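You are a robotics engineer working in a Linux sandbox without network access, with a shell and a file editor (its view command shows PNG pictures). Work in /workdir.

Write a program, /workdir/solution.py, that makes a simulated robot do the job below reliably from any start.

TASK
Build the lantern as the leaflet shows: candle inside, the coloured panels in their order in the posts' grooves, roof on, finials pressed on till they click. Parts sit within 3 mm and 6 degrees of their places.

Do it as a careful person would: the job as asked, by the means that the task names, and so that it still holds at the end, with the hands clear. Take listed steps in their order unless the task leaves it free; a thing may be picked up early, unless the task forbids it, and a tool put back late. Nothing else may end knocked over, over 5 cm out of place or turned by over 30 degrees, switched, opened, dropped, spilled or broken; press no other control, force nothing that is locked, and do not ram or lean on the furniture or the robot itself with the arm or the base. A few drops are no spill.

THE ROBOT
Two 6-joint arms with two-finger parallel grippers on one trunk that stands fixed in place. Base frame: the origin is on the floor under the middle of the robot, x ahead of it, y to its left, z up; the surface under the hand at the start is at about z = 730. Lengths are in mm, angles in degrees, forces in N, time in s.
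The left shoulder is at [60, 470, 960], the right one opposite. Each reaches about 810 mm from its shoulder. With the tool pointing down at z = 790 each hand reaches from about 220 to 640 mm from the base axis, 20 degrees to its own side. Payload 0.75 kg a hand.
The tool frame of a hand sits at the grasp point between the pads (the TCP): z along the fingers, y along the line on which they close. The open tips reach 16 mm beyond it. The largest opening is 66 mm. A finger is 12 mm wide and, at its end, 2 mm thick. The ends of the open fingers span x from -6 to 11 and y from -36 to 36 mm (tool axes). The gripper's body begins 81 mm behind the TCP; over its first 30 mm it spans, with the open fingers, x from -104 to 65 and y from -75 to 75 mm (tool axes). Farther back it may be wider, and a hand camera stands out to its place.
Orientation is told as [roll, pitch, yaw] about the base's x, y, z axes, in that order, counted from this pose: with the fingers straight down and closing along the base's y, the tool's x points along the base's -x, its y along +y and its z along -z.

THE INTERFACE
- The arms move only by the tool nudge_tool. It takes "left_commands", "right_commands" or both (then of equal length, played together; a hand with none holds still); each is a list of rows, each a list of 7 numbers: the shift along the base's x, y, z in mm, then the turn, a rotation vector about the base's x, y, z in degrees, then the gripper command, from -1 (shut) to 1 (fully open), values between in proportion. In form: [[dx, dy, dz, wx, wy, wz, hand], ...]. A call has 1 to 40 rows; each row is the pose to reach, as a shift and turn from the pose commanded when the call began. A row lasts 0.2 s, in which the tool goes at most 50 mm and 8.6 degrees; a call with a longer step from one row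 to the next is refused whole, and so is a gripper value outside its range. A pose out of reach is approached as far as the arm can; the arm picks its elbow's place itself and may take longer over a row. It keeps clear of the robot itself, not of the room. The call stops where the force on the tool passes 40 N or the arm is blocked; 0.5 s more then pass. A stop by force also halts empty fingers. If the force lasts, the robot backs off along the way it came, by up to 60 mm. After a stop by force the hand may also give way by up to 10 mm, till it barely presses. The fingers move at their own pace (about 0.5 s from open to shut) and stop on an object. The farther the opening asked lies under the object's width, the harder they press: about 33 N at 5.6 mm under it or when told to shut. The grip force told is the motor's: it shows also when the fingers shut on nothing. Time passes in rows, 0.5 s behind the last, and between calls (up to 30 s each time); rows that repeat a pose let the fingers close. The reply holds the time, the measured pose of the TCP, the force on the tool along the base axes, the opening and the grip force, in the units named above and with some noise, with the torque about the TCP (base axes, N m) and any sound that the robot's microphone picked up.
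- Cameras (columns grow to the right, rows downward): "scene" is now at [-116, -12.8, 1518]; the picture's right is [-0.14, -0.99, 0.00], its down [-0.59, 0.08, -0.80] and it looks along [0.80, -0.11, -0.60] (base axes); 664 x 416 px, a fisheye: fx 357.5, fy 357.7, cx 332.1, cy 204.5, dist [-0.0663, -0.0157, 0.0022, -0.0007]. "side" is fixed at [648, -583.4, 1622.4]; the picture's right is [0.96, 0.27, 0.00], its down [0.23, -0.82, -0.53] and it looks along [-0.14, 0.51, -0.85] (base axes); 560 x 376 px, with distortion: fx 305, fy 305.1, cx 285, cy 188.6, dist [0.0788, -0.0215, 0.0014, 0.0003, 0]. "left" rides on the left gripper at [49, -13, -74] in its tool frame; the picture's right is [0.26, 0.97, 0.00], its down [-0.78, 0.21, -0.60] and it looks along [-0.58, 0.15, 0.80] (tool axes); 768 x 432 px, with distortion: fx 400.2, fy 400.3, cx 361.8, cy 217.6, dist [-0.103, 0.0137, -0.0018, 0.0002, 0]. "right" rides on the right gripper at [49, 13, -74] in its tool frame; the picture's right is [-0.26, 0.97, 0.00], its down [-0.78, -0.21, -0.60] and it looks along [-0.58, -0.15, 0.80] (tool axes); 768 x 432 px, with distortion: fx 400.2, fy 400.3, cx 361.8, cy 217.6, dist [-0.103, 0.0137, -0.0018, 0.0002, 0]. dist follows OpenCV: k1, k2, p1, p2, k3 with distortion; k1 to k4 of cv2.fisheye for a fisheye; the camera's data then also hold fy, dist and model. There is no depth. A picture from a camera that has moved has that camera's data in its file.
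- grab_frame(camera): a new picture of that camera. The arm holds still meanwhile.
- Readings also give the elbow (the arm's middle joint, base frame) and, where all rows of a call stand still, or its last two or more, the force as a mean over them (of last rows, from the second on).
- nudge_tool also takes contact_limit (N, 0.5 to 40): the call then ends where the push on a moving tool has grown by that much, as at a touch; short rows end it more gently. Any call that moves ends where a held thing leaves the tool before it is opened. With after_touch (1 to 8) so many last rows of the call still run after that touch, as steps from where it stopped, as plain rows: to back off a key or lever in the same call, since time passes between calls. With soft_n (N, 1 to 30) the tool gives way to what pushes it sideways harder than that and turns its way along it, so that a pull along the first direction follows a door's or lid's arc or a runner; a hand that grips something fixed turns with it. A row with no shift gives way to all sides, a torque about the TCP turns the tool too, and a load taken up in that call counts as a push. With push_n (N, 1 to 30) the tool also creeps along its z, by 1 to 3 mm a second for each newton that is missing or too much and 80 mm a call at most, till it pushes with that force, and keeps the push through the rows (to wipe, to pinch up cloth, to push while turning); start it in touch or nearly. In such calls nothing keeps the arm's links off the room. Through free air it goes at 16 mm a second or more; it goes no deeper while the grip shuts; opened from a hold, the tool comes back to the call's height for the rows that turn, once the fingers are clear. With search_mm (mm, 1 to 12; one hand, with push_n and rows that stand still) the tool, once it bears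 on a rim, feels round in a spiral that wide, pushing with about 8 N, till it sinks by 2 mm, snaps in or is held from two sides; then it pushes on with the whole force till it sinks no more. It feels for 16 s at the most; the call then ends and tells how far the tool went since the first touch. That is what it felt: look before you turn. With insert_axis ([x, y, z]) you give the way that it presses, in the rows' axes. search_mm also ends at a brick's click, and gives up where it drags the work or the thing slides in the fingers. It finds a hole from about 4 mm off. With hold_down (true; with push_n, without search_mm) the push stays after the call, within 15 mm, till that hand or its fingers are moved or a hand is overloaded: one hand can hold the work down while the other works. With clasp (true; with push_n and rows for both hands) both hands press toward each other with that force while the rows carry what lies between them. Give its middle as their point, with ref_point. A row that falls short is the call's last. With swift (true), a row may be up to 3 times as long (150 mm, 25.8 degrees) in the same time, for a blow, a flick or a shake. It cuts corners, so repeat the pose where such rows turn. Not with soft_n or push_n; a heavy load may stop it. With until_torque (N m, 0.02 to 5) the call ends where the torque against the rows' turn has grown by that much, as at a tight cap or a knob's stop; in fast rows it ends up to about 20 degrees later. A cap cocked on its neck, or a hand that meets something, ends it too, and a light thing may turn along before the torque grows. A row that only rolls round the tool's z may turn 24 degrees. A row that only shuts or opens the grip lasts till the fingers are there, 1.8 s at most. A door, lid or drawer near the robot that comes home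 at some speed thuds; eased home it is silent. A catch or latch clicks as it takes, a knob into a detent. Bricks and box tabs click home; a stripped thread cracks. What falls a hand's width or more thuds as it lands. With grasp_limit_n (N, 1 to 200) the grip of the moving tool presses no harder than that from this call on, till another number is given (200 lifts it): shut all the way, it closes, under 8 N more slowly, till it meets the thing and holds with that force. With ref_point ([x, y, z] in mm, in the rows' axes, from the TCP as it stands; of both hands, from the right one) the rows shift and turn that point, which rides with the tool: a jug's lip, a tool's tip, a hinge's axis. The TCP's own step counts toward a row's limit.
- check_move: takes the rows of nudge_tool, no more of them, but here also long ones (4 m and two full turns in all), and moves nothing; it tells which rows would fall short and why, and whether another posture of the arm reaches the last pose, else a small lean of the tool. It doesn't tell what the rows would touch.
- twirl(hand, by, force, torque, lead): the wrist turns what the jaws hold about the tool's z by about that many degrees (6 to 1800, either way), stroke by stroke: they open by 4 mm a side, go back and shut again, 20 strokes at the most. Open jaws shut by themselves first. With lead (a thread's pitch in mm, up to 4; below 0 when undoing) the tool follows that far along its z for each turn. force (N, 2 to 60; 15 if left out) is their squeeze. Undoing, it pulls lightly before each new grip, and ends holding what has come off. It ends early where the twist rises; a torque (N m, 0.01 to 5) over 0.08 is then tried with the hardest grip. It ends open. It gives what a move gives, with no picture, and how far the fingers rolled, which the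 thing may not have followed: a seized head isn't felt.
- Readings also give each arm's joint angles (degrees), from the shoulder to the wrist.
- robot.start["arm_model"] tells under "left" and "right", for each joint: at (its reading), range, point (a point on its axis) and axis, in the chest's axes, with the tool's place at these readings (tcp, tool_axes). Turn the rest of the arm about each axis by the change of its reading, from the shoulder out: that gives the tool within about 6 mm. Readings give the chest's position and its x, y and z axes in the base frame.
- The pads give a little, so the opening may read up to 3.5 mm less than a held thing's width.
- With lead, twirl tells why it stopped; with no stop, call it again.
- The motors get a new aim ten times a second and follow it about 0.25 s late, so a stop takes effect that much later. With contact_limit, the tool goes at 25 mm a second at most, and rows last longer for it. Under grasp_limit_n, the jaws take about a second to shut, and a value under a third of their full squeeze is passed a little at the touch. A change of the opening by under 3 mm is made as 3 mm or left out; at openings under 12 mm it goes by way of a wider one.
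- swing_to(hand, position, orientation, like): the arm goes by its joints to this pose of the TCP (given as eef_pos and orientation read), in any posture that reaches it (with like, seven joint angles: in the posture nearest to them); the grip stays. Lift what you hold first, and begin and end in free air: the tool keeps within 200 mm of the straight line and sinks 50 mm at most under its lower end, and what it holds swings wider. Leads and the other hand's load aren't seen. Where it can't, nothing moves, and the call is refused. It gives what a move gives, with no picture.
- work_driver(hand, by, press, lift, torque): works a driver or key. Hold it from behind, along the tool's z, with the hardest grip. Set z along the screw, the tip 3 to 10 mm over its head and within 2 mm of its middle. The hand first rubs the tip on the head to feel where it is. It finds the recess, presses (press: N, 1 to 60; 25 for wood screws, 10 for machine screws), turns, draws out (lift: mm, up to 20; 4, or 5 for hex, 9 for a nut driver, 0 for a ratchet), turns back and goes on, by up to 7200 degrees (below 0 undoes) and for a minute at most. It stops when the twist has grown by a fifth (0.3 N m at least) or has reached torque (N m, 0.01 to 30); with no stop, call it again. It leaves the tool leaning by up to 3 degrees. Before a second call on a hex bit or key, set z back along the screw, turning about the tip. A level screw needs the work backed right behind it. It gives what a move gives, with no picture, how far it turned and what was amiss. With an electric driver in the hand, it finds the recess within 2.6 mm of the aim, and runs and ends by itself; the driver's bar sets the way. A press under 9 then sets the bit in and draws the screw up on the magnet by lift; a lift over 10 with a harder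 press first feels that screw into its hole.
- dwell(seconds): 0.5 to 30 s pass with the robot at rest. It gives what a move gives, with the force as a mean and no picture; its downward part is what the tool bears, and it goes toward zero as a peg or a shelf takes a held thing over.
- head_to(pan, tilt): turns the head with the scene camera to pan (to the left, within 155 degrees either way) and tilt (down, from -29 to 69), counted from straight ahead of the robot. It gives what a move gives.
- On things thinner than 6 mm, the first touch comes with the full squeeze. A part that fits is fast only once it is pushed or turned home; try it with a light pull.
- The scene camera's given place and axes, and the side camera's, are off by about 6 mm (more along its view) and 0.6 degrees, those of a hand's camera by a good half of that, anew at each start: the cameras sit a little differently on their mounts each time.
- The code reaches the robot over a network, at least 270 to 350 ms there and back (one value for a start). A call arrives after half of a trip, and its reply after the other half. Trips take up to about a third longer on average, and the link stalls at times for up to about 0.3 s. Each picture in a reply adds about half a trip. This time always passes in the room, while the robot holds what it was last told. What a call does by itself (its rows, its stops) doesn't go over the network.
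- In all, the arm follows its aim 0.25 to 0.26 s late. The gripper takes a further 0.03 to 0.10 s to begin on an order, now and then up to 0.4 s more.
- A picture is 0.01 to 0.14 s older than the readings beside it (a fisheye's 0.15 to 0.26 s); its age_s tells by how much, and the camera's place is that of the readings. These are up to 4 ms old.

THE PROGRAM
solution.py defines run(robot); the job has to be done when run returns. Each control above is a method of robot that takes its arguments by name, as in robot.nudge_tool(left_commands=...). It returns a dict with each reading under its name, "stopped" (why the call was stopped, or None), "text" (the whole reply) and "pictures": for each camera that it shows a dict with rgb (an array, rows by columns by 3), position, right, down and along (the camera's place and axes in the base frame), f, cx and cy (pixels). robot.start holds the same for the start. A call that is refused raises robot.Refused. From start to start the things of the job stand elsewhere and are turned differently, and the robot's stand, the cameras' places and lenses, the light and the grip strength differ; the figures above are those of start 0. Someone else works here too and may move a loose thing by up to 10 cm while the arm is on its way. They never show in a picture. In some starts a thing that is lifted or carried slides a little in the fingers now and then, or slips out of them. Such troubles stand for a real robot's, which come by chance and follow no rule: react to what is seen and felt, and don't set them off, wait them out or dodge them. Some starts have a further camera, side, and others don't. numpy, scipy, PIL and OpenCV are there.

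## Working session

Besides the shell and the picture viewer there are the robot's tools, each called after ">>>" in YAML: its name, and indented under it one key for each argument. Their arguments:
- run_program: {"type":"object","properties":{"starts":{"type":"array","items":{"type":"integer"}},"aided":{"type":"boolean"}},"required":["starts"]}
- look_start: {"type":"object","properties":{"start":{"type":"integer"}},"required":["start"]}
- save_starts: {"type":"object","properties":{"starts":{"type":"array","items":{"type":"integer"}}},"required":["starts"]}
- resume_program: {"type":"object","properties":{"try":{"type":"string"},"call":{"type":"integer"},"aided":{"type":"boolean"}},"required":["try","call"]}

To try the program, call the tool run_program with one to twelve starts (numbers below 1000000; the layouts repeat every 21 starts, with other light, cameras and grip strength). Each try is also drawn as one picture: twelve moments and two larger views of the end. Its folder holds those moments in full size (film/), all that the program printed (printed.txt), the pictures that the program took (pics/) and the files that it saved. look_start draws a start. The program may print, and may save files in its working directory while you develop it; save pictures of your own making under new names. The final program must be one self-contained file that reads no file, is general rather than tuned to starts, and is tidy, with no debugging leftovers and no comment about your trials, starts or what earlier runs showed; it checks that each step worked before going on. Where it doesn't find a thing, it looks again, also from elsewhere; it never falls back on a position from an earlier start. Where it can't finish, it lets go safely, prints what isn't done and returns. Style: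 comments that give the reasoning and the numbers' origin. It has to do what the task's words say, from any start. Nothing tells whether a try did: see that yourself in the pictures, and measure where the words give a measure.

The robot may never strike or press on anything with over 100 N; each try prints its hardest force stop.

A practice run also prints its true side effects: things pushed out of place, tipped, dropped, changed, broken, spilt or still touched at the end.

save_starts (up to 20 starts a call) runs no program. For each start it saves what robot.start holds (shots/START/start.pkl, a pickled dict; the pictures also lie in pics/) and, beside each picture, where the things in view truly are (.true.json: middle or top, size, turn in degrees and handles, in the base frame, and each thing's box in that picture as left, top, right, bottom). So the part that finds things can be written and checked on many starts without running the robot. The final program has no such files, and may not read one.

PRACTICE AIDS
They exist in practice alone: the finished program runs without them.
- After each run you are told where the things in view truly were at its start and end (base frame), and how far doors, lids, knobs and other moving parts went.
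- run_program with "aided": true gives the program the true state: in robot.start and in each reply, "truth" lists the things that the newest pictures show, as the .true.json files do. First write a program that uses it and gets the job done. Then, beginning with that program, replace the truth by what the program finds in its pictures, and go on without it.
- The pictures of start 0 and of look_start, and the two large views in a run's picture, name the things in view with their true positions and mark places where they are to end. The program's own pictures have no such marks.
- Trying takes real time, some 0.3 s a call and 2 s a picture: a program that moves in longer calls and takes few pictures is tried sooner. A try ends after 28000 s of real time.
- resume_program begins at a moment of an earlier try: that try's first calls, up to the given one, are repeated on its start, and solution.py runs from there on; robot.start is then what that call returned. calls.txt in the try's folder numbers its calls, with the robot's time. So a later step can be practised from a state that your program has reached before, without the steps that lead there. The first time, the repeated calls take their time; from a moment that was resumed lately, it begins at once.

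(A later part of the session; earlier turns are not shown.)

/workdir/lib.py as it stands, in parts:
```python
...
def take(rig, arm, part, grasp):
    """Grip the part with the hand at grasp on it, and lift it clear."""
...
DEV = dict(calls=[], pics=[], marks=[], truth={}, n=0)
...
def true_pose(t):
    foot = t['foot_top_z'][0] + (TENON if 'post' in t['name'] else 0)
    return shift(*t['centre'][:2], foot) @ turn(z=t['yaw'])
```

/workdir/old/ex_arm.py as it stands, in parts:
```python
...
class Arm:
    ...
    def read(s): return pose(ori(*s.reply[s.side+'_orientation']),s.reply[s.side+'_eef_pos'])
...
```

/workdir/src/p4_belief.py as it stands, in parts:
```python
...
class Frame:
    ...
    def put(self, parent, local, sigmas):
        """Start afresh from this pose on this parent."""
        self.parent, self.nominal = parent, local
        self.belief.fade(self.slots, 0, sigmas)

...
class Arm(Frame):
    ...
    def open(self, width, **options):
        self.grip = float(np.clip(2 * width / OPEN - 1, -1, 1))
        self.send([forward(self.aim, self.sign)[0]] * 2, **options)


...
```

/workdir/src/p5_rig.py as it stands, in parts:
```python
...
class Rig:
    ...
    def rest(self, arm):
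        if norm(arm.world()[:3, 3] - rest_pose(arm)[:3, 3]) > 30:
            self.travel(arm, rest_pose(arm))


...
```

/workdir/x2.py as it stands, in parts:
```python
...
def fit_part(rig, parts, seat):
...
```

```bash
cd /workdir && cat src/p5_rig.py src/p6_skills.py
```

```text
# ---------------------------------------------------------------------------
# The robot with what it knows: looking, and getting about without touching
# ---------------------------------------------------------------------------

TABLE = 730
LOW = TABLE + 22   # trays and racks reach about this high; they are not mapped, but kept above
# The front upper edge of the beam that carries the arms.
STAND = np.array([(150, y, z) for y in range(-560, 561, 20) for z in (780, 810, 840)], float)


class Rig:
    def __init__(self, robot):
        self.robot, self.reply, self.belief = robot, robot.start, Belief()
        self.left, self.right = self.arms = [Arm(self, "left"), Arm(self, "right")]
        self.parts = []

    def call(self, control, **arguments):
        self.reply = getattr(self.robot, control)(**arguments)
        for arm in self.arms:
            arm.refresh()

    def other(self, arm):
        return self.right if arm is self.left else self.left

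    def bodies(self, but=()):
        """Shapes and frames of both hands and of all parts whose places are known."""
        hands = [(hand_shape(round(arm.opening)), arm) for arm in self.arms]
        return [(s, f) for s, f in hands + [(p.shape, p) for p in self.parts if p.known] if f not in but]

    # -- looking

    def picture(self, arm):
        view = View(self.robot.grab_frame(camera=arm.side)["pictures"][arm.side])
        arm.refresh(view.told @ inv(arm.camera.nominal))   # it may have crept since the last reading
        view.camera = arm.camera
        return view

    def see(self, view, frame, shape=None, least=0.5):
        """Fit a part in the picture and learn from it: True if it is there, False if not, None if out of sight."""
        shape = shape or frame.shape
        eye = inv(view.camera.world())
        view.cover = [(s, eye @ f.world()) for s, f in self.bodies([frame])]
        if len(view.edges(shape, eye @ frame.world())[0]) < 25:
            return None
        expected, J, spread = self.belief.relative(view.camera, frame)
        T, information, found, surprise = match(view, shape, expected, spread)
        if found < least or surprise > 5:
            return False
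        self.belief.update(J, spread, untwist(inv(expected) @ T), information)
        return True

    def look(self, arm, *parts):
        view = self.picture(arm)
        return [self.see(view, part) for part in parts]

    def viewpoint(self, arm, points, distance, lean, liking, subjects=()):
        """A free pose of the open hand from which the points are in plain sight.

        liking(yaw) ranks the directions; distance and lean are kept as well as may be."""
        points = np.atleast_2d(points)
        eye, room = arm.camera.local()[:3, 3], Room(self, arm, OPEN)
        # The ray that passes between the fingertips, where the picture is widest.
        ray = unit((-0.47, -eye[1] / 100, 0.88))
        cover = [(s, inv(f.world())) for s, f in self.bodies([arm, *subjects])]
        options = itertools.product(range(-180, 180, 15), range(-10, 55, 10), range(distance, distance + 161, 40))
        best = None
        for cost, yaw, tip, far in sorted((liking(y) + abs(t - lean) / 30 + (f - distance) / 80, y, t, f) for y, t, f in options):
            if best and cost > best[0]:
                break
            T = hand_pose((0, 0, 0), yaw, tip)
            T = shift(*points.mean(0) - apply(T, eye + far * ray)) @ T
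            if reachable(T, arm.sign, 12) and room.left(T) > 25:
                cost += 4 * np.any([s.hides(apply(W @ T, eye), apply(W, points)) for s, W in cover], 0).mean()
                best = min(best or (np.inf,), (cost, len(cover), T), key=lambda b: b[0])
        if not best:
            raise Trouble(f"the {arm.side} hand has no place to look from")
        return best[2]

    # -- getting about

    def travel(self, arm, goal, opening=None):
        """Go to a pose in free air by the lowest way with room to spare, the joints turning evenly."""
        if opening is not None:
            arm.grip = 2 * opening / OPEN - 1
        room = Room(self, arm, max(arm.opening, opening or 0))
        start, error = arm.world(), inverse(arm.to_read(goal), arm.sign) - inverse(goal, arm.sign)
        ends = [(T[:3, 3], room.left(T)) for T in (start, goal)]
        ways = []
        for height, via in itertools.product((0, 860, 920, 980, 1040, 1100), ([], [rest_pose(arm)])):
            stops = [start] + [raised(T, height, arm.sign) for T in [start] + via + [goal]] + [goal]
            path = joint_path([inverse(T, arm.sign) for T in stops], arm.sign)
            spare = np.inf
            for q in path:
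                T = forward(q, arm.sign)[0]
                # On its way the arm trails by a centimetre or two; near the ends there may be less room.
                wanted = min([25] + [left - 3 + 0.15 * norm(T[:3, 3] - p) for p, left in ends])
                spare = min(spare, room.left(T) - wanted)
            ways.append((min(spare, 0) - len(path) / 100, spare, path))
            if spare >= 0 and not via:
                break
        _, spare, path = max(ways, key=lambda w: w[0])
        if spare < -15:
            raise Trouble(f"the {arm.side} hand has no free way")
        first = arm.q - inverse(start, arm.sign)
        arm.drive([q + first + (error - first) * (k + 1) / len(path) for k, q in enumerate(path)])

    def rest(self, arm):
        if norm(arm.world()[:3, 3] - rest_pose(arm)[:3, 3]) > 30:
            self.travel(arm, rest_pose(arm))


def rest_pose(arm):
    """Beside the work and above all parts, out of the head camera's way."""
    return hand_pose((290, 340 * arm.sign, 1030), -20 * arm.sign)


def raised(T, height, sign):
    """T lifted to this height at least, and drawn toward the shoulder as far as its reach demands."""
    T = shift(z=max(0, height - T[2, 3])) @ T
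    w = wrist(T) - shoulder(sign)
    most = np.sqrt(max(REACH ** 2 - w[2] ** 2, 0))
    return shift(*unit(w[:2]) * min(0, most - norm(w[:2]))) @ T


def joint_path(stops, sign):
    """Joint angles through the stops, in steps of 30 mm or 6 degrees at most."""
    path = []
    for a, b in zip(stops, stops[1:]):
        d = offset(forward(a, sign)[0], forward(b, sign)[0])
        n = int(np.ceil(max(norm(d[:3]) / 30, norm(d[3:]) / 6, np.abs(b - a).max() / 7) - 1e-3))
        path += [a + (b - a) * (k + 1) / n for k in range(n)]
    return path or stops[-1:]


class Room:
    """Tells how far a hand, with what it holds, would be from everything else."""

    def __init__(self, rig, arm, opening, ignore=(), hands=True):
        held = [p for p in rig.parts if p.parent is arm]
        self.own = [(hand_shape(round(opening)), np.eye(4))] + [(p.shape, p.local()) for p in held if p not in ignore]
        others = rig.bodies([arm, *held, *ignore] + ([] if hands else rig.arms))
        self.cloud = np.vstack([STAND] + [apply(f.world(), s.cloud()) for s, f in others])
        self.wrist = wrist(rig.other(arm).world()) if hands else np.full(3, np.inf)

    def left(self, T, floor=LOW):
        room = norm(wrist(T) - self.wrist) - 140
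        for shape, local in self.own:
            room = min(room, shape.distance(apply(inv(T @ local), self.cloud)),
                       apply(T @ local, shape.corners)[:, 2].min() - floor + 10)
        return room


# ---------------------------------------------------------------------------
# Taking a part and setting it in
# ---------------------------------------------------------------------------

PADS = shift(2, 0, 10)   # the fingers' faces part toward their roots, so they grip 7 mm from their ends
STANDOFF = 45            # a grasp begins, and a release ends, this far back along the fingers


class Kind:
    """How a kind of part is handled.

    width: between the pads. heights: where on its axis the pads may lie, the best first.
    yaws: the hand's turns that lay the pads on its faces (None: it is round).
    entry: how far above its seat it meets what guides it. slack: its play there, to each side."""

    def __init__(self, width, heights, yaws, entry, slack):
        self.width, self.heights, self.yaws, self.entry, self.slack = width, heights, yaws, entry, slack
        self.opening = min(width + 22, OPEN)


HOLDER = Kind(48, [26.5], None, 12, 1.0)
CANDLE = Kind(38, [15.5], None, 7, 2.3)
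POST = Kind(18, [50, 65, 80, 95], [0, 90, 180, 270], TENON, 0.7)
PANEL = Kind(4, [106], [0, 180], POST_TOP, 0.6)
ROOF = Kind(22, [53.5], None, PIN_TOP - POST_TOP, 2.5)
FINIAL = Kind(17, [11], None, PIN_TOP - POST_TOP - ROOF_PLATE, 1.6)
ROUND = range(0, 360, 15)


class Seat:
    """Where a part belongs. place() tells that from the guides' latest poses;
    turns are those about its axis that leave it the same; marks are the points to watch."""

    def __init__(self, place, turns, guides, marks=((0, 0, 0),)):
        self.place, self.turns, self.guides, self.marks = place, turns, guides, marks


def strain(T, sign):
    """How awkward a pose is: near the end of reach, with the wrist nearly straight or much twisted."""
    q = inverse(T, sign)
    return (max(0, norm(wrist(T) - shoulder(sign)) - 560) / 30 + max(0, 35 - q[4]) / 15
            + (q[3] / 90) ** 2 + (q[5] / 150) ** 2)


def plan_grasp(rig, part, seat):
    """The arm, the hand's pose on the part and the part's turn in its seat that suit both ends best.

    Returns them after their cost, or None."""
    kind, source, place, options = part.kind, part.world(), seat.place(), []
    for arm in rig.arms:
        for (rank, height), yaw, lean in itertools.product(enumerate(kind.heights), kind.yaws or ROUND, range(0, 61, 5)):
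            grasp = hand_pose((0, 0, height), yaw, lean) @ inv(PADS)
            take = source @ grasp
            if abs(take[2, 1]) < 0.2 and reachable(take, arm.sign) and reachable(shift(z=25) @ take, arm.sign):
                options.append((lean / 25 + rank / 4 + strain(take, arm.sign), arm, grasp))
    rooms = {arm: Room(rig, arm, kind.opening, [part], hands=False) for arm in rig.arms}
    best = None
    for cost, arm, grasp in sorted(options, key=lambda o: o[0]):
        if best and cost > best[0]:
            break
        cost += crowding(rooms[arm], source @ grasp, part, grasp)
        for spin in seat.turns if cost < np.inf else ():
            put = place @ turn(z=spin) @ grasp
            total = cost + strain(put, arm.sign)
            if (not best or total < best[0]) and all(reachable(shift(z=up) @ put, arm.sign) for up in (0, kind.entry + 30)):
                total += crowding(rooms[arm], put, part, grasp)
                if total < (best[0] if best else np.inf):
                    best = total, arm, grasp, spin
    return best


def crowding(room, T, part, grasp):
    """A cost for lack of room round the hand at T and on its way there."""
    left = min(room.left(T @ shift(z=-back), floor=0) for back in (0, STANDOFF / 2, STANDOFF))
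    return np.inf if left < 1.5 else max(0, 15 - left) / 10


def take(rig, arm, part, grasp):
    """Grip the part with the hand at grasp on it, and lift it clear."""
    kind = part.kind
    rig.travel(arm, part.world() @ grasp @ shift(z=-STANDOFF), kind.opening)
    part.doubt((1.5, 1.5, 0.3, 0.3, 0.3, 0.5))
    if rig.look(arm, part) == [False]:
        raise Trouble(f"the {part.name} is no longer where it was")
    for back, within in (STANDOFF - 10, 2), (12, 1.5), (0, 0.9):
        goal = part.world() @ grasp @ shift(z=-back)
        arm.follow(goal, 8)
        arm.settle(goal, within)
    local = inv(arm.world()) @ part.world()
    arm.open(0)
    # The pads centre the part and turn its faces onto theirs.
    local = shift(y=-(local @ grasp @ PADS)[1, 3]) @ local
    part.put(arm, local, (1, 1, 1, 1, 1, 1))
    check_grip(arm, part)
    arm.follow(shift(z=25) @ arm.world(), 5)
    check_grip(arm, part)


def check_grip(arm, part):
    if not part.kind.width - 3.7 < arm.opening < part.kind.width + 3:
        raise Trouble(f"the {part.name} is not in the fingers (they are {arm.opening} mm apart)")


def watch(rig, arm, part, seat, away_from=None):
    """Let the free hand look at the part and its guides, from a new direction if one is named."""
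    observer = rig.other(arm)
    marks = apply(seat.place() @ shift(z=part.kind.entry + 3), seat.marks)
    if away_from is None:
        liking = lambda yaw: abs(yaw + 60 * observer.sign) / 60
    else:
        liking = lambda yaw: 3 * abs(np.cos((yaw - away_from) * DEG))
    T = rig.viewpoint(observer, marks, 200, 30, liking, [part, *seat.guides])
    rig.travel(observer, T, OPEN)
    return heading(-T[:3, 0])


def set_in(rig, arm, part, seat, spin):
    kind, observer = part.kind, rig.other(arm)
    goal = lambda up: shift(z=up) @ seat.place() @ turn(z=spin)
    tool = lambda up: goal(up) @ inv(part.local())
    height = lambda: part.at()[2] - seat.place()[2, 3]
    report = lambda text: print('  ', text, 'off', offset(goal(0), part.world()).round(2), 'F', arm.force, 'call', DEV['n'])

    rig.travel(arm, tool(kind.entry + 25))
    check_grip(arm, part)
    part.doubt((1, 1, 1, 1, 1, 1))
    first = watch(rig, arm, part, seat)
    rig.look(observer, *seat.guides, part)
    rig.look(arm, *seat.guides, part)
    arm.follow(tool(kind.entry + 12), 5)
    arm.settle(goal(kind.entry + 12), 1.5, tip=part.local())
    arm.follow(tool(kind.entry + 4), 3)
    arm.settle(goal(kind.entry + 4), 1.0, tip=part.local())
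    report('hover')
    rig.look(observer, *seat.guides, part)
    report('seen')
    watch(rig, arm, part, seat, first)
    rig.look(observer, *seat.guides, part)
    report('seen')
    mark(rig, 'above ' + part.name)
    for k in range(6):
        error = offset(part.world(), goal(kind.entry + 2.5))
        if norm(error[:2]) < 0.5 * kind.slack and abs(error[2]) < 1.7:
            break
        arm.correct(error, (arm.read @ part.local())[:3, 3], 1.0)
        report('aim')
    arm.follow(shift(z=kind.entry - 6 - height()) @ arm.world(), 1.5)
    report('push')
    for radius in 1.5, 2.5, 3.5, 4.5:
        if height() < kind.entry - 2.5:
            break
        here = forward(arm.aim, arm.sign)[0]
        arm.send([shift(*p) @ here for p in radius * circle(10)[[*range(10), 0]]] + [here])
        report('wiggle')
    if height() > kind.entry - 2.5:
        rig.look(observer, *seat.guides, part)
        raise Trouble(f"the {part.name} did not go in")
    while height() > 14:
        arm.follow(tool(max(height() - 20, 8)), 3)
        report('down')
    arm.follow(shift(z=-height() - 5) @ arm.world(), 2)
    report('seat')
    rig.look(observer, *seat.guides, part)
    report('seen')


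def let_go(rig, arm, part, base):
    arm.follow(arm.world(), touching=True)
    part.put(base, inv(base.world()) @ part.world(), (1, 1, 1.5, 1, 1, 1.5))
    arm.open(part.kind.width + 14)
    arm.follow(arm.world() @ shift(z=-STANDOFF), 6)
    arm.open(OPEN)
    part.fitted = True
```

```bash
cd /workdir && cat dev.py x2.py build.sh show.py tl.py
```

```text
# ===== development hooks (not part of the final program) =====
import pickle, time, traceback
np.set_printoptions(suppress=True, linewidth=200, precision=2)
DEV = dict(calls=[], pics=[], marks=[], truth={}, n=0)
def strip(r): return {k: v for k, v in r.items() if k not in ('pictures', 'text', 'arm_model')}
class Recorder:
    def __init__(s, robot):
        s._r = robot; s.start = robot.start; s.Refused = robot.Refused; s.note(robot.start)
    def note(s, r):
        if r.get('truth'): DEV['truth'] = r['truth']
    def __getattr__(s, name):
        def call(**kw):
            DEV['n'] += 1
            r = getattr(s._r, name)(**kw); s.note(r)
            DEV['calls'].append(dict(n=DEV['n'], name=name, kw=kw, r=strip(r)))
            if name == 'grab_frame': DEV['raw'] = r['pictures'][kw['camera']]; DEV['rawtruth'] = r.get('truth')
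            extra = [l for l in r['text'].split('\n') if not l.startswith(('time', 'left', 'right', 'chest', 'head')) and name != 'grab_frame' and 'truth' not in l[:12]]
            if extra or r.get('stopped'): print('   [call %d]' % DEV['n'], r.get('stopped'), ' | '.join(extra)[:300])
            return r
        return call
class _Pk(pickle.Pickler):
    def persistent_id(s, o):
        if isinstance(o, Recorder) or o is DEV.get('robot'): return 'robot'
        if isinstance(o, np.ndarray) and o.ndim == 3 and o.dtype == np.uint8: return 'rgb'
        if isinstance(o, type) and globals().get(o.__name__) is o and o.__module__ == Rig.__module__: return ('class', o.__name__)
        if isinstance(o, Shape): return ('shape', DEV['shapes'].get(id(o)))
class _Un(pickle.Unpickler):
    def persistent_load(s, k):
        if k == 'robot': return s.robot
        if k == 'rgb': return None
        return None if k[1] is None else eval(k[1])
    def find_class(s, m, n): return globals()[n] if n in globals() and not m.startswith(('numpy', 'builtins', 'collections')) else super().find_class(m, n)
DEV['shapes'] = {}; DEV['keep'] = []
for _n in [n for n in list(globals()) if n.endswith('_shape') and n != 'hand_shape']:
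    def _w(*a, _f=globals()[_n], _n=_n):
        s = _f(*a); DEV['shapes'][id(s)] = '%s(*%r)' % (_n, a); DEV['keep'].append(s); return s
    globals()[_n] = _w
def freeze(rig):
    import io; f = io.BytesIO(); _Pk(f).dump(rig); return f.getvalue()
def thaw(b, robot=None):
    import io; u = _Un(io.BytesIO(b)); u.robot = robot; return u.load()
def _hook():
    picture, see, match0 = Rig.picture, Rig.see, match
    def picture2(self, *a, **k):
        v = picture(self, *a, **k); raw = DEV['raw']
        v.log = dict(n=DEV['n'], state=freeze(self), png=cv2.imencode('.png', raw['rgb'])[1], meta={k: x for k, x in raw.items() if k != 'rgb'}, fits=[], truth=DEV.get('rawtruth'),
                     cam=[n for n, c in (('left', self.left.camera), ('right', self.right.camera)) if c is v.camera] or ['scene'])
        DEV['pics'].append(v.log); return v
    def match2(view, shape, expected, spread, *a, **k):
        t = time.process_time(); r = match0(view, shape, expected, spread, *a, **k)
        DEV['last'] = dict(expected=expected, spread=spread, T=r[0], info=r[1], found=r[2], surprise=r[3], more=r[4:], dt=time.process_time() - t,
            uv0=view.pixels(apply(expected, view.edges(shape, expected)[0])).astype(np.float32), uv=view.pixels(apply(r[0], view.edges(shape, r[0])[0])).astype(np.float32))
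        return r
    def see2(self, view, frame, *a, **k):
        DEV['last'] = None; r = see(self, view, frame, *a, **k); d = DEV['last']; name = getattr(frame, 'name', 'fingers')
        if d and hasattr(view, 'log'): view.log['fits'].append(dict(d, name=name, ok=r))
        if DEV.get('quiet'): return r
        if d: print('   pic %d %s: %s found %.2f surprise %.1f n %d move %s %s %.1fs' % (len(DEV['pics']) - 1, name, r, d['found'], d['surprise'], len(d['uv']), untwist(inv(d['expected']) @ d['T']).round(1), np.round(d['more'], 2), d['dt']))
        else: print('   pic %d %s: not in view' % (len(DEV['pics']) - 1, name))
        return r
    Rig.picture, Rig.see = picture2, see2; globals()['match'] = match2
_hook()
def mark(rig, text):
    DEV['marks'].append(dict(n=DEV['n'], text=text, state=freeze(rig))); print('== call %d t %.0f: %s' % (DEV['n'], rig.reply['time'], text))
def resume(robot, folder, n):
    m = [m for m in pickle.load(open('/workdir/runs/%s/log.pkl' % folder, 'rb'))['marks'] if m['n'] == n][-1]
    rig = thaw(m['state'], robot); DEV['n'] = n; rig.reply = robot.start
    for arm in rig.arms: arm.refresh()
    return rig
def run(robot):
    t = time.process_time()
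    try: main(Recorder(robot))
    except Exception: traceback.print_exc(limit=-6, file=__import__('sys').stdout)
    pickle.dump({k: DEV[k] for k in ('calls', 'pics', 'marks')}, open('log.pkl', 'wb')); print('cpu %.0f s, %d pictures' % (time.process_time() - t, len(DEV['pics'])))
def true_pose(t):
    foot = t['foot_top_z'][0] + (TENON if 'post' in t['name'] else 0)
    return shift(*t['centre'][:2], foot) @ turn(z=t['yaw'])
def setup(robot):
    rig = Rig(robot); S = {'lantern base': (None, base_shape), 'candle holder': (HOLDER, holder_shape), 'battery candle': (CANDLE, candle_shape), 'grooved post': (POST, post_shape), 'domed roof': (ROOF, roof_shape), 'brass finial': (FINIAL, finial_shape)}
    L, R = rig.arms
    for arm in rig.arms: rig.rest(arm)
    rig.call('head_to', pan=0, tilt=46); robot.grab_frame(camera='scene')
    for t in DEV['truth']:
        kind, sh = (S[t['name']][0], S[t['name']][1]()) if t['name'] in S else (PANEL, panel_shape(dict(red=RED, green=GREEN, blue=BLUE, yellow=BRASS)[t['name'].split()[0]]))
        name = t['name'].split()[0 if kind is PANEL else -1]; name += str(sum(p.name.startswith(name) for p in rig.parts))
        p = Part(rig.belief, name, kind, sh); T = true_pose(t)
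        if 'base' in t['name']: T = shift(*T[:3, 3]) @ turn(z=(t['yaw'] + 45) % 90 - 45)
        p.put(None, T, (3, 3, 1, 2, .3, 2) if kind is PANEL else (3, 3, 2, 4, 4, 2) if kind in (HOLDER, CANDLE) else (3, 3, 1, .3, .3, 2)); p.known = True; rig.parts.append(p)
    base = named(rig, 'base')[0]
    for k, yaw in enumerate((15, 45)):
        rig.travel(R, rig.viewpoint(R, base.at(z=22), 260 - 50 * k, 10, lambda y: abs(y - yaw) / 30, [base]), OPEN)
        v = rig.picture(R); rig.see(v, R, finger_edges(R.opening)); rig.see(v, base)
    hook = lambda p, lean: hand_pose(p, 36, lean) @ shift(-2.5, 0, -17)
    p = base.at(z=BASE_TOP - 9); rig.travel(R, hook(p + (0, 0, 35), 25), 0); R.settle(hook(p + (0, 0, 35), 25), 1.5); R.follow(hook(p + (0, 0, 12), 25), 6); R.settle(hook(p + (0, 0, 12), 25), 1.5); R.follow(hook(p, 25), 4)
    for G in tween(hook(p, 25), hook((312, p[1], p[2]), 10), 50) + tween(hook((312, p[1], p[2]), 10), hook((312, 8, p[2]), 10), 50):
        R.follow(G, 10); print('  drag', offset(R.world(), G).round(1), R.force)
    base.put(None, shift(*apply(R.world(), (2.5, 0, 17))[:2], base.at()[2]) @ pose(base.world()[:3, :3]), (10, 10, .5, .2, .2, 5))
    R.follow(shift(z=50) @ R.world())
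    for arm in R, L:
        for k, yaw in enumerate((30, 80)):
            rig.travel(arm, rig.viewpoint(arm, base.at(z=22), 240 - 40 * k, 10 + 10 * k, lambda y: abs(y + arm.sign * yaw) / 30, [base]), OPEN)
            v = rig.picture(arm); arm is L and rig.see(v, arm, finger_edges(arm.opening)); rig.see(v, base)
        rig.rest(arm)
    return rig
def named(rig, k): return [p for p in rig.parts if p.name.startswith(k)]
CORNERS = [(1, 1), (1, -1), (-1, -1), (-1, 1)]
def fit_part(rig, parts, seat):
    base = named(rig, 'base')[0]; mark(rig, 'begin ' + parts[0].name); t = time.process_time()
    plans = [(plan_grasp(rig, p, seat), p) for p in parts if not p.fitted]
    (cost, arm, grasp, spin), part = min([p for p in plans if p[0]], key=lambda p: p[0][0])
    print('  plan', part.name, arm.side, 'cost %.1f' % cost, 'lean %.0f' % tilt(grasp @ DOWN), 'height', (grasp @ PADS)[2, 3].round(), 'yaws', round(heading(-(part.world() @ grasp)[:3, 0])), round(heading(-(seat.place() @ turn(z=spin) @ grasp)[:3, 0])), '%.1fs' % (time.process_time() - t))
    yaw = heading(-(part.world() @ grasp)[:3, 0]) - (60 * np.sign(heading(-(part.world() @ grasp)[:3, 0])) if part.kind is PANEL else 0)
    rig.travel(arm, rig.viewpoint(arm, part.at(z=part.kind.heights[0] * .8), 200, 15, lambda y: abs(y - yaw) / 30, [part]), OPEN)
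    part.doubt((2, 2, 0, 0, 0, 0))
    if not rig.look(arm, part, *[p for p in rig.parts if p is not part and not p.fitted and norm(p.at() - part.at()) < 100])[0]:
        t = [t for t in DEV['truth'] if part.name[:-1] in t['name']][0]; part.put(None, true_pose(t), (3, 3, 2, 4, 4, 2)); print('MOVED', t); return fit_part(rig, parts, seat)
    take(rig, arm, part, grasp); print('  opening', arm.opening, rig.reply[arm.side + '_finger_force'])
    set_in(rig, arm, part, seat, spin); mark(rig, 'seated ' + part.name)
    if part.kind is FINIAL: return arm, part
    let_go(rig, arm, part, base); rig.look(rig.other(arm), base, part); rig.look(arm, base, part)
    print('  RESULT', part.name, offset(seat.place() @ turn(z=spin), part.world()).round(2), untwist(part.local()).round(1))
    rig.rest(rig.other(arm)); rig.rest(arm)
def post_at(rig, c): base = named(rig, 'base')[0]; return min(named(rig, 'post'), key=lambda p: norm(p.at() - base.at(50 * c[0], 50 * c[1], 22)))
def steps(rig):
    base, holder = named(rig, 'base')[0], named(rig, 'holder')[0]
    level = lambda p, yaw=None: shift(*p) @ pose(base.world()[:3, :3])
    yield lambda: fit_part(rig, [holder], Seat(lambda: base.world() @ shift(z=BASE_TOP - HOLDER.entry), ROUND, [base]))
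    yield lambda: fit_part(rig, named(rig, 'candle'), Seat(lambda: level(holder.at(z=30.7 - CANDLE.entry)), ROUND, [base, holder]))
    for k, c in enumerate(CORNERS):
        yield lambda: fit_part(rig, named(rig, 'post'), Seat(lambda: base.world() @ shift(50 * c[0], 50 * c[1], BASE_TOP) @ turn(z=180 - 90 * k), [0], [base], [(0, 0, -TENON)]))
    for colour, k in ('blue', 3), ('green', 0), ('yellow', 1), ('red', 2):
        a, b = post_at(rig, CORNERS[k]), post_at(rig, CORNERS[(k + 1) % 4])
        def place():
            p, q = a.at(0, 4.5, POST_TOP), b.at(4.5, 0, POST_TOP); return shift(*(p + q) / 2 - (0, 0, POST_TOP)) @ turn(z=heading(q - p))
        yield lambda: fit_part(rig, named(rig, colour), Seat(place, [0, 180], [base, a, b], [(-45, 0, 0), (45, 0, 0)]))
    posts = [post_at(rig, c) for c in CORNERS]
    yield lambda: fit_part(rig, named(rig, 'roof'), Seat(lambda: level(np.mean([p.at(z=POST_TOP) for p in posts], 0)), [0, 90, 180, 270], [base, *posts]))
    for p in posts:
        yield lambda: fit_part(rig, named(rig, 'finial'), Seat(lambda: level(p.at(z=POST_TOP + ROOF_PLATE)), ROUND, [base, *named(rig, 'roof'), p]))
def main(robot):
    rig = setup(robot)
    for k, step in enumerate(steps(rig)):
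        step()
        if k == 11: break
#!/bin/bash
# build.sh [main.py]: with a main file a development build, else the final one
cd /workdir; if [ -n "$1" ]; then cat src/p*.py dev.py $1 > solution.py; else cat src/p*.py > solution.py; fi
python3 -c "import solution" && (cat src/p*.py dev.py > lib.py)
"show.py run i j k ... [-b x0,y0,x1,y1] [-k scale] [-n cols] [-r raw]"
import sys,glob,pickle,numpy as np,cv2
from tl import sheet
def load(run): return pickle.load(open(glob.glob(f'/workdir/runs/{run}*/log.pkl')[0],'rb'))
def rgb(p): return cv2.imdecode(p['png'],1)
def draw(p,i='',k=1,box=None,raw=False,gamma=.7,exp=True):
    im=rgb(p); h,w=im.shape[:2]; hand=p['cam'][0]!='scene'
    f=(lambda uv:[w-1,h-1]-uv) if hand else (lambda uv:uv)
    if hand: im=im[::-1,::-1]
    if box=='auto':
        U=np.vstack([f(d['uv']) for d in p['fits'] if d['name']!='fingers']); box=(*np.maximum(U.min(0)-20,0).astype(int),*np.minimum(U.max(0)+20,[w,h]).astype(int))
    box=box or (0,0,w,h)
    im=cv2.resize((255*(im[box[1]:box[3],box[0]:box[2]]/255.)**gamma).astype(np.uint8),None,fx=k,fy=k,interpolation=cv2.INTER_CUBIC if k>=1 else cv2.INTER_AREA)
    for d in [] if raw else p['fits']:
        for key,c in ([('uv0',(0,120,255))] if exp and not d['ok'] else [])+[('uv',(0,255,0) if d['ok'] else (255,0,0))]:
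            for u,v in (f(d[key])-box[:2]+.5)*k: cv2.circle(im,(int(u*16),int(v*16)),10,c,-1,cv2.LINE_AA,4)
    cv2.putText(im,f"{i} c{p['n']} {p['cam'][0]}",(4,14),0,.5,(0,255,255)); return im
if __name__=='__main__':
    import argparse; a=argparse.ArgumentParser(); a.add_argument('run'); a.add_argument('i',nargs='+',type=int); a.add_argument('-b'); a.add_argument('-k',type=float,default=1); a.add_argument('-n',type=int,default=2); a.add_argument('-r',action='store_true'); a.add_argument('-o',default='a'); a=a.parse_args()
    P=load(a.run)['pics']; box=a.b if a.b in(None,'auto') else tuple(map(int,a.b.split(',')))
    sheet([draw(P[i],i,a.k,box,a.r) for i in a.i],min(a.n,len(a.i)),f'/workdir/v/{a.o}.png')
import json,glob,pickle,numpy as np,cv2
def truth(s):
    out=[]
    for f in sorted(glob.glob(f'shots/{s}/pics/*.true.json')):
        for t in json.load(open(f))['things']:
            if not any(o['name']==t['name'] and o['centre']==t['centre'] for o in out): out.append(t)
    return out
def start(s): return pickle.load(open(f'shots/{s}/start.pkl','rb'))
def sheet(ims,n,fn,scale=1):
    h=max(i.shape[0] for i in ims); w=max(i.shape[1] for i in ims)
    rows=(len(ims)+n-1)//n
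    S=np.zeros((rows*h,n*w,3),np.uint8)
    for k,i in enumerate(ims):
        S[k//n*h:k//n*h+i.shape[0],k%n*w:k%n*w+i.shape[1]]=i
    if scale!=1: S=cv2.resize(S,None,fx=scale,fy=scale,interpolation=cv2.INTER_CUBIC if scale>1 else cv2.INTER_AREA)
    cv2.imwrite(fn,S[...,::-1])
COL=[(220,30,30),(30,160,30),(30,30,220),(200,150,0),(180,0,180),(0,170,170),(0,0,0),(120,120,120),(255,120,120),(100,200,255),(120,60,0),(0,90,0)]
def plot(series,w=1200,h=170,title='',dots=True,line=True):
    "series: list of (x,y) or y"
    S=[(np.arange(len(s)),np.asarray(s,float)) if not isinstance(s,tuple) else (np.asarray(s[0],float),np.asarray(s[1],float)) for s in series]
    X=np.concatenate([s[0] for s in S]); Y=np.concatenate([s[1] for s in S])
    x0,x1,y0,y1=np.nanmin(X),np.nanmax(X),np.nanmin(Y),np.nanmax(Y)
    if y1==y0:y1=y0+1
    im=np.full((h,w,3),255,np.uint8)
    fx=lambda x:50+(x-x0)/(x1-x0)*(w-60); fy=lambda y:h-18-(y-y0)/(y1-y0)*(h-26)
    def ticks(a,b,n):
        st=10**np.floor(np.log10((b-a)/n)); st*=[k for k in(1,2,5,10) if (b-a)/(st*k)<=n][0]
        return np.arange(np.ceil(a/st)*st,b+1e-9,st)
    for t in ticks(y0,y1,7):
        cv2.line(im,(50,int(fy(t))),(w,int(fy(t))),(210,)*3 if abs(t)>1e-9 else (120,)*3); cv2.putText(im,f'{t:.3g}' if abs(t)>1e-9 else '0',(2,int(fy(t))+4),0,.38,(0,0,0))
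    for t in ticks(x0,x1,max(4,w//90)):
        cv2.line(im,(int(fx(t)),0),(int(fx(t)),h-16),(225,)*3); cv2.putText(im,f'{t:.4g}',(int(fx(t))-8,h-4),0,.38,(0,0,0))
    for k,(x,y) in enumerate(S):
        P=np.stack([fx(x),fy(y)],1); P=P[np.isfinite(P).all(1)].astype(np.int32)
        if line: cv2.polylines(im,[P],False,COL[k%12],1,cv2.LINE_AA)
        if dots:
            for p in P: cv2.circle(im,tuple(int(v) for v in p),2,COL[k%12],-1)
    cv2.putText(im,title,(60,14),0,.45,(0,0,0))
    return im
```

```bash
cd /workdir && python3 - <<'E'
s=open('x2.py').read()
s=s.replace("""    take(rig, arm, part, grasp); print(""","""    try: take(rig, arm, part, grasp)
    except Trouble as e:
        if 'no longer' not in str(e): raise
        rig.rest(arm); rig.robot.grab_frame(camera='scene')
        t = [t for t in DEV['truth'] if part.name[:-1] in t['name']][0]; part.put(None, true_pose(t), (3, 3, 2, 4, 4, 2)); print('MOVED', t); return fit_part(rig, parts, seat)
    print(""")
open('x2.py','w').write(s)
E
./build.sh x2.py
```

```text
(no output)
```

>>> run_program:
  starts: [0]
  aided: true

```text
start 0: the program ran to its end; ended at 240 s after 126 calls; force stops 0; side effects: lantern post0 is still touched; picture: runs/013_start0/film.png
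truly, at the start (base frame, mm): lantern base middle [564.0, -75.0, 741.0], turned -90.0 degrees; candle holder middle [498.0, 263.0, 751.0], turned -90.0 degrees; battery candle middle [498.0, 193.0, 754.0], turned -90.0 degrees; grooved post middle [593.0, 253.0, 812.0], turned -90.0 degrees; red panel middle [558.0, -277.0, 792.0], turned -90.0 degrees; grooved post middle [593.0, 193.0, 812.0], turned 0.0 degrees; yellow panel middle [470.0, -277.0, 792.0], turned -90.0 degrees; grooved post middle [593.0, 133.0, 812.0], turned 0.0 degrees; green panel middle [602.0, -277.0, 792.0], turned -90.0 degrees; grooved post middle [593.0, 73.0, 812.0], turned -90.0 degrees; blue panel middle [514.0, -277.0, 792.0], turned -90.0 degrees; domed roof middle [538.0, -417.0, 766.0], turned -90.0 degrees; brass finial middle [473.0, 123.0, 751.0], turned -90.0 degrees; brass finial middle [473.0, 68.0, 751.0], turned -90.0 degrees; brass finial middle [525.0, 123.0, 751.0], turned -90.0 degrees; brass finial middle [525.0, 68.0, 751.0], turned -90.0 degrees
truly, at the end (base frame, mm): lantern base middle [313.0, -2.0, 741.0], turned -104.0 degrees; candle holder middle [314.0, -2.0, 753.0], turned -176.0 degrees; battery candle middle [314.0, 0.0, 779.0], turned -13.0 degrees; grooved post middle [375.0, 37.0, 829.0], turned 165.0 degrees; red panel middle [558.0, -277.0, 792.0], turned -90.0 degrees; grooved post middle [591.0, 194.0, 812.0], turned 0.0 degrees; yellow panel middle [470.0, -277.0, 792.0], turned -90.0 degrees; grooved post middle [592.0, 134.0, 812.0], turned 0.0 degrees; green panel middle [602.0, -277.0, 792.0], turned -90.0 degrees; grooved post middle [592.0, 74.0, 812.0], turned -90.0 degrees; blue panel middle [514.0, -277.0, 792.0], turned -90.0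 degrees; domed roof middle [538.0, -417.0, 766.0], turned -90.0 degrees; brass finial middle [472.0, 123.0, 751.0], turned -90.0 degrees; brass finial middle [472.0, 68.0, 751.0], turned -90.0 degrees; brass finial middle [524.0, 124.0, 751.0], turned -90.0 degrees; brass finial middle [524.0, 69.0, 751.0], turned -90.0 degrees
0.2 -0.8  0.3 -0. ] [] 0.1s
   pic 23 base0: True found 0.95 surprise 1.8 n 200 move [-0.6 -0.5  0.3  0.1 -0.1 -0. ] [] 0.1s
   pic 23 candle0: True found 0.63 surprise 1.0 n 84 move [ 0.   0.  -0.1  0.2  0.  -0. ] [] 0.1s
  RESULT candle0 [ 0.93  2.11 -0.49 -0.52 -0.49  0.06] [ 0.6  1.4 31.8 -0.4 -0.6  0.1]
== call 106 t 203: begin post0
  plan post0 left cost 1.4 lean 10 height 95.0 yaws 0 -105 0.8s
   pic 24 post0: True found 0.79 surprise 1.2 n 337 move [ 0.8 -1.3  0.  -0.2 -0.3 -0.1] [] 0.2s
   pic 24 post1: True found 0.78 surprise 2.8 n 266 move [-1.8 -1.   1.4  0.3  0.2 -0.4] [] 0.1s
   pic 25 post0: True found 0.80 surprise 1.2 n 285 move [ 1.  -0.3 -0.1  0.2 -0.2 -0.5] [] 0.2s
  opening 17.0 33.5
   pic 26 base0: True found 0.92 surprise 0.8 n 266 move [-0.  -0.2  0.2  0.1 -0.1  0. ] [] 0.2s
   pic 26 post0: True found 0.93 surprise 1.6 n 202 move [ 0.5 -0.1  2.3 -1.  -0.2  0.5] [] 0.1s
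   pic 27 base0: True found 0.98 surprise 1.3 n 122 move [0.3 0.7 0.5 0.  0.1 0. ] [] 0.1s
   pic 27 post0: True found 0.77 surprise 3.3 n 300 move [ 0.5  0.3 -0.6  0.7 -0.1  0. ] [] 0.2s
   hover off [ 0.05 -0.4  17.   -0.07 -0.12 -0.09] F [ 2.3 -1.4  2.6] call 125
   pic 28 base0: True found 0.91 surprise 1.7 n 256 move [-0.   0.1 -0.2 -0.1  0.   0. ] [] 0.2s
   pic 28 post0: True found 0.94 surprise 1.8 n 273 move [-0.5 -0.3  0.6 -0.1  0.2  0. ] [] 0.1s
   seen off [ 0.65 -0.19 17.62 -0.05 -0.31 -0.07] F [ 2.3 -1.4  2.6] call 126
Traceback (most recent call last):
  File "solution.py", line 1200, in main
    step()
    ~~~~^^
  File "solution.py", line 1187, in <lambda>
    yield lambda: fit_part(rig, named(rig, 'post'), Seat(lambda: base.world() @ shift(50 * c[0], 50 * c[1], BASE_TOP) @ turn(z=180 - 90 * k), [0], [base], [(0, 0, -TENON)]))
                  ~~~~~~~~^^^^^^^^^^^^^^^^^^^^^^^^^^^^^^^^^^^^^^^^^^^^^^^^^^^^^^^^^^^^^^^^^^^^^^^^^^^^^^^^^^^^^^^^^^^^^^^^^^^^^^^^^^^^^^^^^^^^^^^^^^^^^^^^^^^^^^^^^^^^^^^^^^^
  File "solution.py", line 1175, in fit_part
    set_in(rig, arm, part, seat, spin); mark(rig, 'seated ' + part.name)
    ~~~~~~^^^^^^^^^^^^^^^^^^^^^^^^^^^^
  File "solution.py", line 1014, in set_in
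    watch(rig, arm, part, seat, first)
    ~~~~~^^^^^^^^^^^^^^^^^^^^^^^^^^^^^
  File "solution.py", line 990, in watch
    rig.travel(observer, T, OPEN)
    ~~~~~~~~~~^^^^^^^^^^^^^^^^^^^
  File "solution.py", line 828, in travel
    raise Trouble(f"the {arm.side} hand has no free way")
<run_path>.Trouble: the right hand has no free way
cpu 17 s, 29 pictures
```

```bash
cd /workdir && cut -c1-170 runs/013_start0/printed.txt | sed -n 18,100p
```

```text
== call 32 t 62: begin holder0
  plan holder0 left cost 1.1 lean 0 height 26.0 yaws 30 -59 1.1s
   pic 6 holder0: True found 0.95 surprise 0.8 n 190 move [ 1.7 -1.1  1.4 -0.1 -0.2  0. ] [] 0.3s
   pic 6 candle0: True found 0.96 surprise 0.5 n 110 move [ 0.9  0.2 -0.7 -1.2 -0.6 -0. ] [] 0.1s
   pic 6 post0: True found 0.82 surprise 0.5 n 263 move [ 0.2  0.5 -0.3 -0.  -0.1  0.6] [] 0.1s
   pic 7 holder0: True found 0.95 surprise 1.7 n 177 move [ 1.   0.6  1.3  0.4  0.1 -0. ] [] 0.2s
  opening 47.0 33.1
   pic 8 base0: True found 0.90 surprise 0.6 n 507 move [-0.3  0.   0.7  0.  -0.   0. ] [] 0.2s
   pic 8 holder0: True found 0.81 surprise 0.4 n 132 move [ 0.7 -0.2 -0.  -0.2 -0.  -0. ] [] 0.1s
   pic 9 base0: True found 0.92 surprise 1.2 n 176 move [-0.7  0.2  0.5  0.  -0.1  0. ] [] 0.1s
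   pic 9 holder0: False found 0.84 surprise 6.3 n 175 move [-1.   0.6  0.1 -0.2 -0.5  0. ] [] 0.1s
   hover off [-0.18 -0.43 16.54  0.21  0.35 -0.17] F [-4.4  9.8  0.3] call 56
   pic 10 base0: True found 0.87 surprise 0.6 n 484 move [ 0.1 -0.1  0.  -0.   0.   0. ] [] 0.1s
   pic 10 holder0: True found 0.81 surprise 1.4 n 123 move [-0.6 -0.6 -0.1 -0.2  0.   0. ] [] 0.1s
   seen off [ 0.43  0.21 16.46  0.38  0.31 -0.17] F [-4.4  9.8  0.3] call 57
   pic 11 base0: True found 0.85 surprise 1.7 n 549 move [ 0.5 -2.9 -1.1 -0.1 -0.3  0.1] [] 0.2s
   pic 11 holder0: True found 0.88 surprise 1.0 n 174 move [-0.1 -0.4 -0.2 -0.1 -0.   0. ] [] 0.1s
   seen off [ 0.76 -0.61 16.4   0.42  0.19 -0.26] F [-2.   6.6  0.4] call 59
== call 59 t 108: above holder0
   aim off [ 0.1   0.7  14.51  0.6   0.28 -0.26] F [ 2.6 -3.6  1. ] call 60
   aim off [-0.19  0.7  14.21  0.6   0.28 -0.36] F [-4.   5.8 -0.4] call 61
   aim off [ 0.23 -0.45 13.61  0.51  0.24 -0.36] F [-4.1 10.4  0.2] call 62
   aim off [-0.34 -0.04 13.92  0.69  0.33 -0.36] F [-5.1  9.8 -0.1] call 63
   push off [ 0.18 -0.82  8.2   0.56  0.14 -0.35] F [ 0.8 -1.4  1.4] call 64
   seat off [ 0.18 -0.73 -1.31  0.52 -0.   -0.33] F [-0.7  2.1 12.4] call 65
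   pic 12 base0: True found 0.82 surprise 1.1 n 545 move [ 0.2  0.  -0.2 -0.  -0.   0.1] [] 0.2s
   pic 12 holder0: True found 0.89 surprise 1.0 n 154 move [ 0.2  0.2  0.1  0.1 -0.   0. ] [] 0.1s
   seen off [-0.03 -0.94 -1.26  0.43  0.   -0.33] F [-0.7  2.1 12.4] call 66
== call 66 t 117: seated holder0
   pic 13 base0: True found 0.85 surprise 1.0 n 578 move [-0.2  0.   0.1 -0.  -0.  -0. ] [] 0.2s
   pic 13 holder0: True found 0.93 surprise 0.8 n 188 move [-0.4  0.3  0.1  0.5  0.3  0. ] [] 0.1s
   pic 14 base0: True found 0.95 surprise 0.7 n 203 move [ 0.  -0.   0.1  0.1 -0.   0. ] [] 0.1s
   pic 14 holder0: True found 0.89 surprise 1.7 n 178 move [ 0.2 -0.3 -0.2  0.  -0.1 -0.1] [] 0.1s
  RESULT holder0 [ 0.12 -0.97 -1.41 -0.07 -0.21 -0.41] [   0.4   -0.9    8.6    0.3   -0.1 -165.4]
== call 74 t 135: begin candle0
  plan candle0 left cost 1.4 lean 0 height 16.0 yaws -135 -60 1.7s
   pic 15 candle0: True found 0.95 surprise 2.5 n 117 move [-1.3 -0.6 -1.   0.6  0.7 -0.1] [] 0.2s
   pic 15 post1: True found 0.81 surprise 1.8 n 260 move [ 1.  -0.9 -1.6 -0.3  0.5 -0.4] [] 0.2s
   pic 15 finial0: True found 0.97 surprise 4.7 n 61 move [-2.9  0.2  5.5 -0.   0.  -0. ] [] 0.1s
   pic 15 finial2: not in view
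   pic 16 candle0: True found 0.96 surprise 2.8 n 116 move [-1.   0.1  1.6  0.6  0.3 -0.1] [] 0.2s
  opening 35.5 33.4
   pic 17 base0: True found 0.88 surprise 0.9 n 578 move [ 0.3 -0.6 -0.  -0.   0.   0. ] [] 0.2s
   pic 17 holder0: True found 0.92 surprise 0.9 n 187 move [ 0.  -0.1  0.  -0.  -0.1 -0. ] [] 0.0s
   pic 17 candle0: True found 0.93 surprise 2.0 n 60 move [ 1.8  1.6  1.4 -1.5 -0.7  0. ] [] 0.1s
   pic 18 base0: True found 0.92 surprise 1.5 n 145 move [ 0.6  0.6  0.1 -0.2 -0.1 -0. ] [] 0.2s
   pic 18 holder0: True found 0.90 surprise 0.9 n 124 move [ 0.   0.1 -0.   0.   0.1  0. ] [] 0.1s
   pic 18 candle0: False found 0.58 surprise 7.1 n 102 move [-0.6 -3.1  1.3  0.9  0.8 -0. ] [] 0.1s
   hover off [-0.17  0.19 10.98  0.38  0.1   0.08] F [ 2.1 -2.1  0. ] call 90
   pic 19 base0: True found 0.86 surprise 0.6 n 558 move [ 0.1 -0.1  0.  -0.  -0.  -0. ] [] 0.1s
   pic 19 holder0: True found 0.84 surprise 0.4 n 141 move [-0. -0.  0. -0.  0.  0.] [] 0.0s
   pic 19 candle0: True found 0.92 surprise 1.4 n 57 move [-0.1  0.6 -0.2  0.4  0.4 -0. ] [] 0.1s
   seen off [-0.08  0.78 10.73  0.85  0.42  0.04] F [ 2.1 -2.1  0. ] call 91
   pic 20 base0: True found 0.72 surprise 0.8 n 498 move [ 0.1 -0.4 -0.1  0.  -0.1 -0. ] [] 0.2s
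   pic 20 holder0: True found 0.87 surprise 0.7 n 142 move [-0.  0. -0.  0.  0. -0.] [] 0.1s
   pic 20 candle0: True found 0.77 surprise 4.4 n 98 move [-1.  -2.   1.5  0.1 -0.8  0.1] [] 0.1s
   seen off [-2.71 -0.15 11.44  0.97 -0.27  0.11] F [ 0.6 -0.2 -0.4] call 93
== call 93 t 177: above candle0
   aim off [ 1.06 -0.57 10.9   0.44 -0.56  0.03] F [ 0.8 -2.2  2.2] call 94
   aim off [ 0.57 -0.36  9.79  0.44 -0.56  0.03] F [ 2.  -3.   2.7] call 95
   push off [ 0.09  0.37  0.34  0.26 -0.66  0.06] F [ 0.5 -2.2  2.5] call 96
   seat off [-0.   -0.62 -0.36  0.04 -0.67  0.07] F [ 0.6 -1.2 11.9] call 97
   pic 21 base0: True found 0.72 surprise 0.7 n 483 move [-0.  -0.3 -0.  -0.   0.   0. ] [] 0.2s
   pic 21 holder0: True found 0.75 surprise 2.4 n 118 move [ 0.1  0.   0.  -0.1  0.1  0.1] [] 0.1s
   pic 21 candle0: True found 0.76 surprise 1.4 n 63 move [-0.2 -0.   0.1  0.1 -0.3  0. ] [] 0.0s
   seen off [-0.18 -0.59 -0.29  0.04 -0.93  0.1 ] F [ 0.6 -1.2 11.9] call 98
== call 98 t 184: seated candle0
   pic 22 base0: True found 0.70 surprise 1.0 n 499 move [-0.1  0.1  0.1 -0.  -0.  -0. ] [] 0.2s
   pic 22 candle0: True found 0.84 surprise 3.0 n 80 move [ 0.3  2.9 -0.2 -0.8  0.3 -0. ] [] 0.1s
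   pic 23 base0: True found 0.95 surprise 1.8 n 200 move [-0.6 -0.5  0.3  0.1 -0.1 -0. ] [] 0.1s
   pic 23 candle0: True found 0.63 surprise 1.0 n 84 move [ 0.   0.  -0.1  0.2  0.  -0. ] [] 0.1s
  RESULT candle0 [ 0.93  2.11 -0.49 -0.52 -0.49  0.06] [ 0.6  1.4 31.8 -0.4 -0.6  0.1]
== call 106 t 203: begin post0
  plan post0 left cost 1.4 lean 10 height 95.0 yaws 0 -105 0.8s
   pic 24 post0: True found 0.79 surprise 1.2 n 337 move [ 0.8 -1.3  0.  -0.2 -0.3 -0.1] [] 0.2s
   pic 24 post1: True found 0.78 surprise 2.8 n 266 move [-1.8 -1.   1.4  0.3  0.2 -0.4] [] 0.1s
   pic 25 post0: True found 0.80 surprise 1.2 n 285 move [ 1.  -0.3 -0.1  0.2 -0.2 -0.5] [] 0.2s
  opening 17.0 33.5
   pic 26 base0: True found 0.92 surprise 0.8 n 266 move [-0.  -0.2  0.2  0.1 -0.1  0. ] [] 0.2s
   pic 26 post0: True found 0.93 surprise 1.6 n 202 move [ 0.5 -0.1  2.3 -1.  -0.2  0.5] [] 0.1s
   pic 27 base0: True found 0.98 surprise 1.3 n 122 move [0.3 0.7 0.5 0.  0.1 0. ] [] 0.1s
   pic 27 post0: True found 0.77 surprise 3.3 n 300 move [ 0.5  0.3 -0.6  0.7 -0.1  0. ] [] 0.2s
   hover off [ 0.05 -0.4  17.   -0.07 -0.12 -0.09] F [ 2.3 -1.4  2.6] call 125
```

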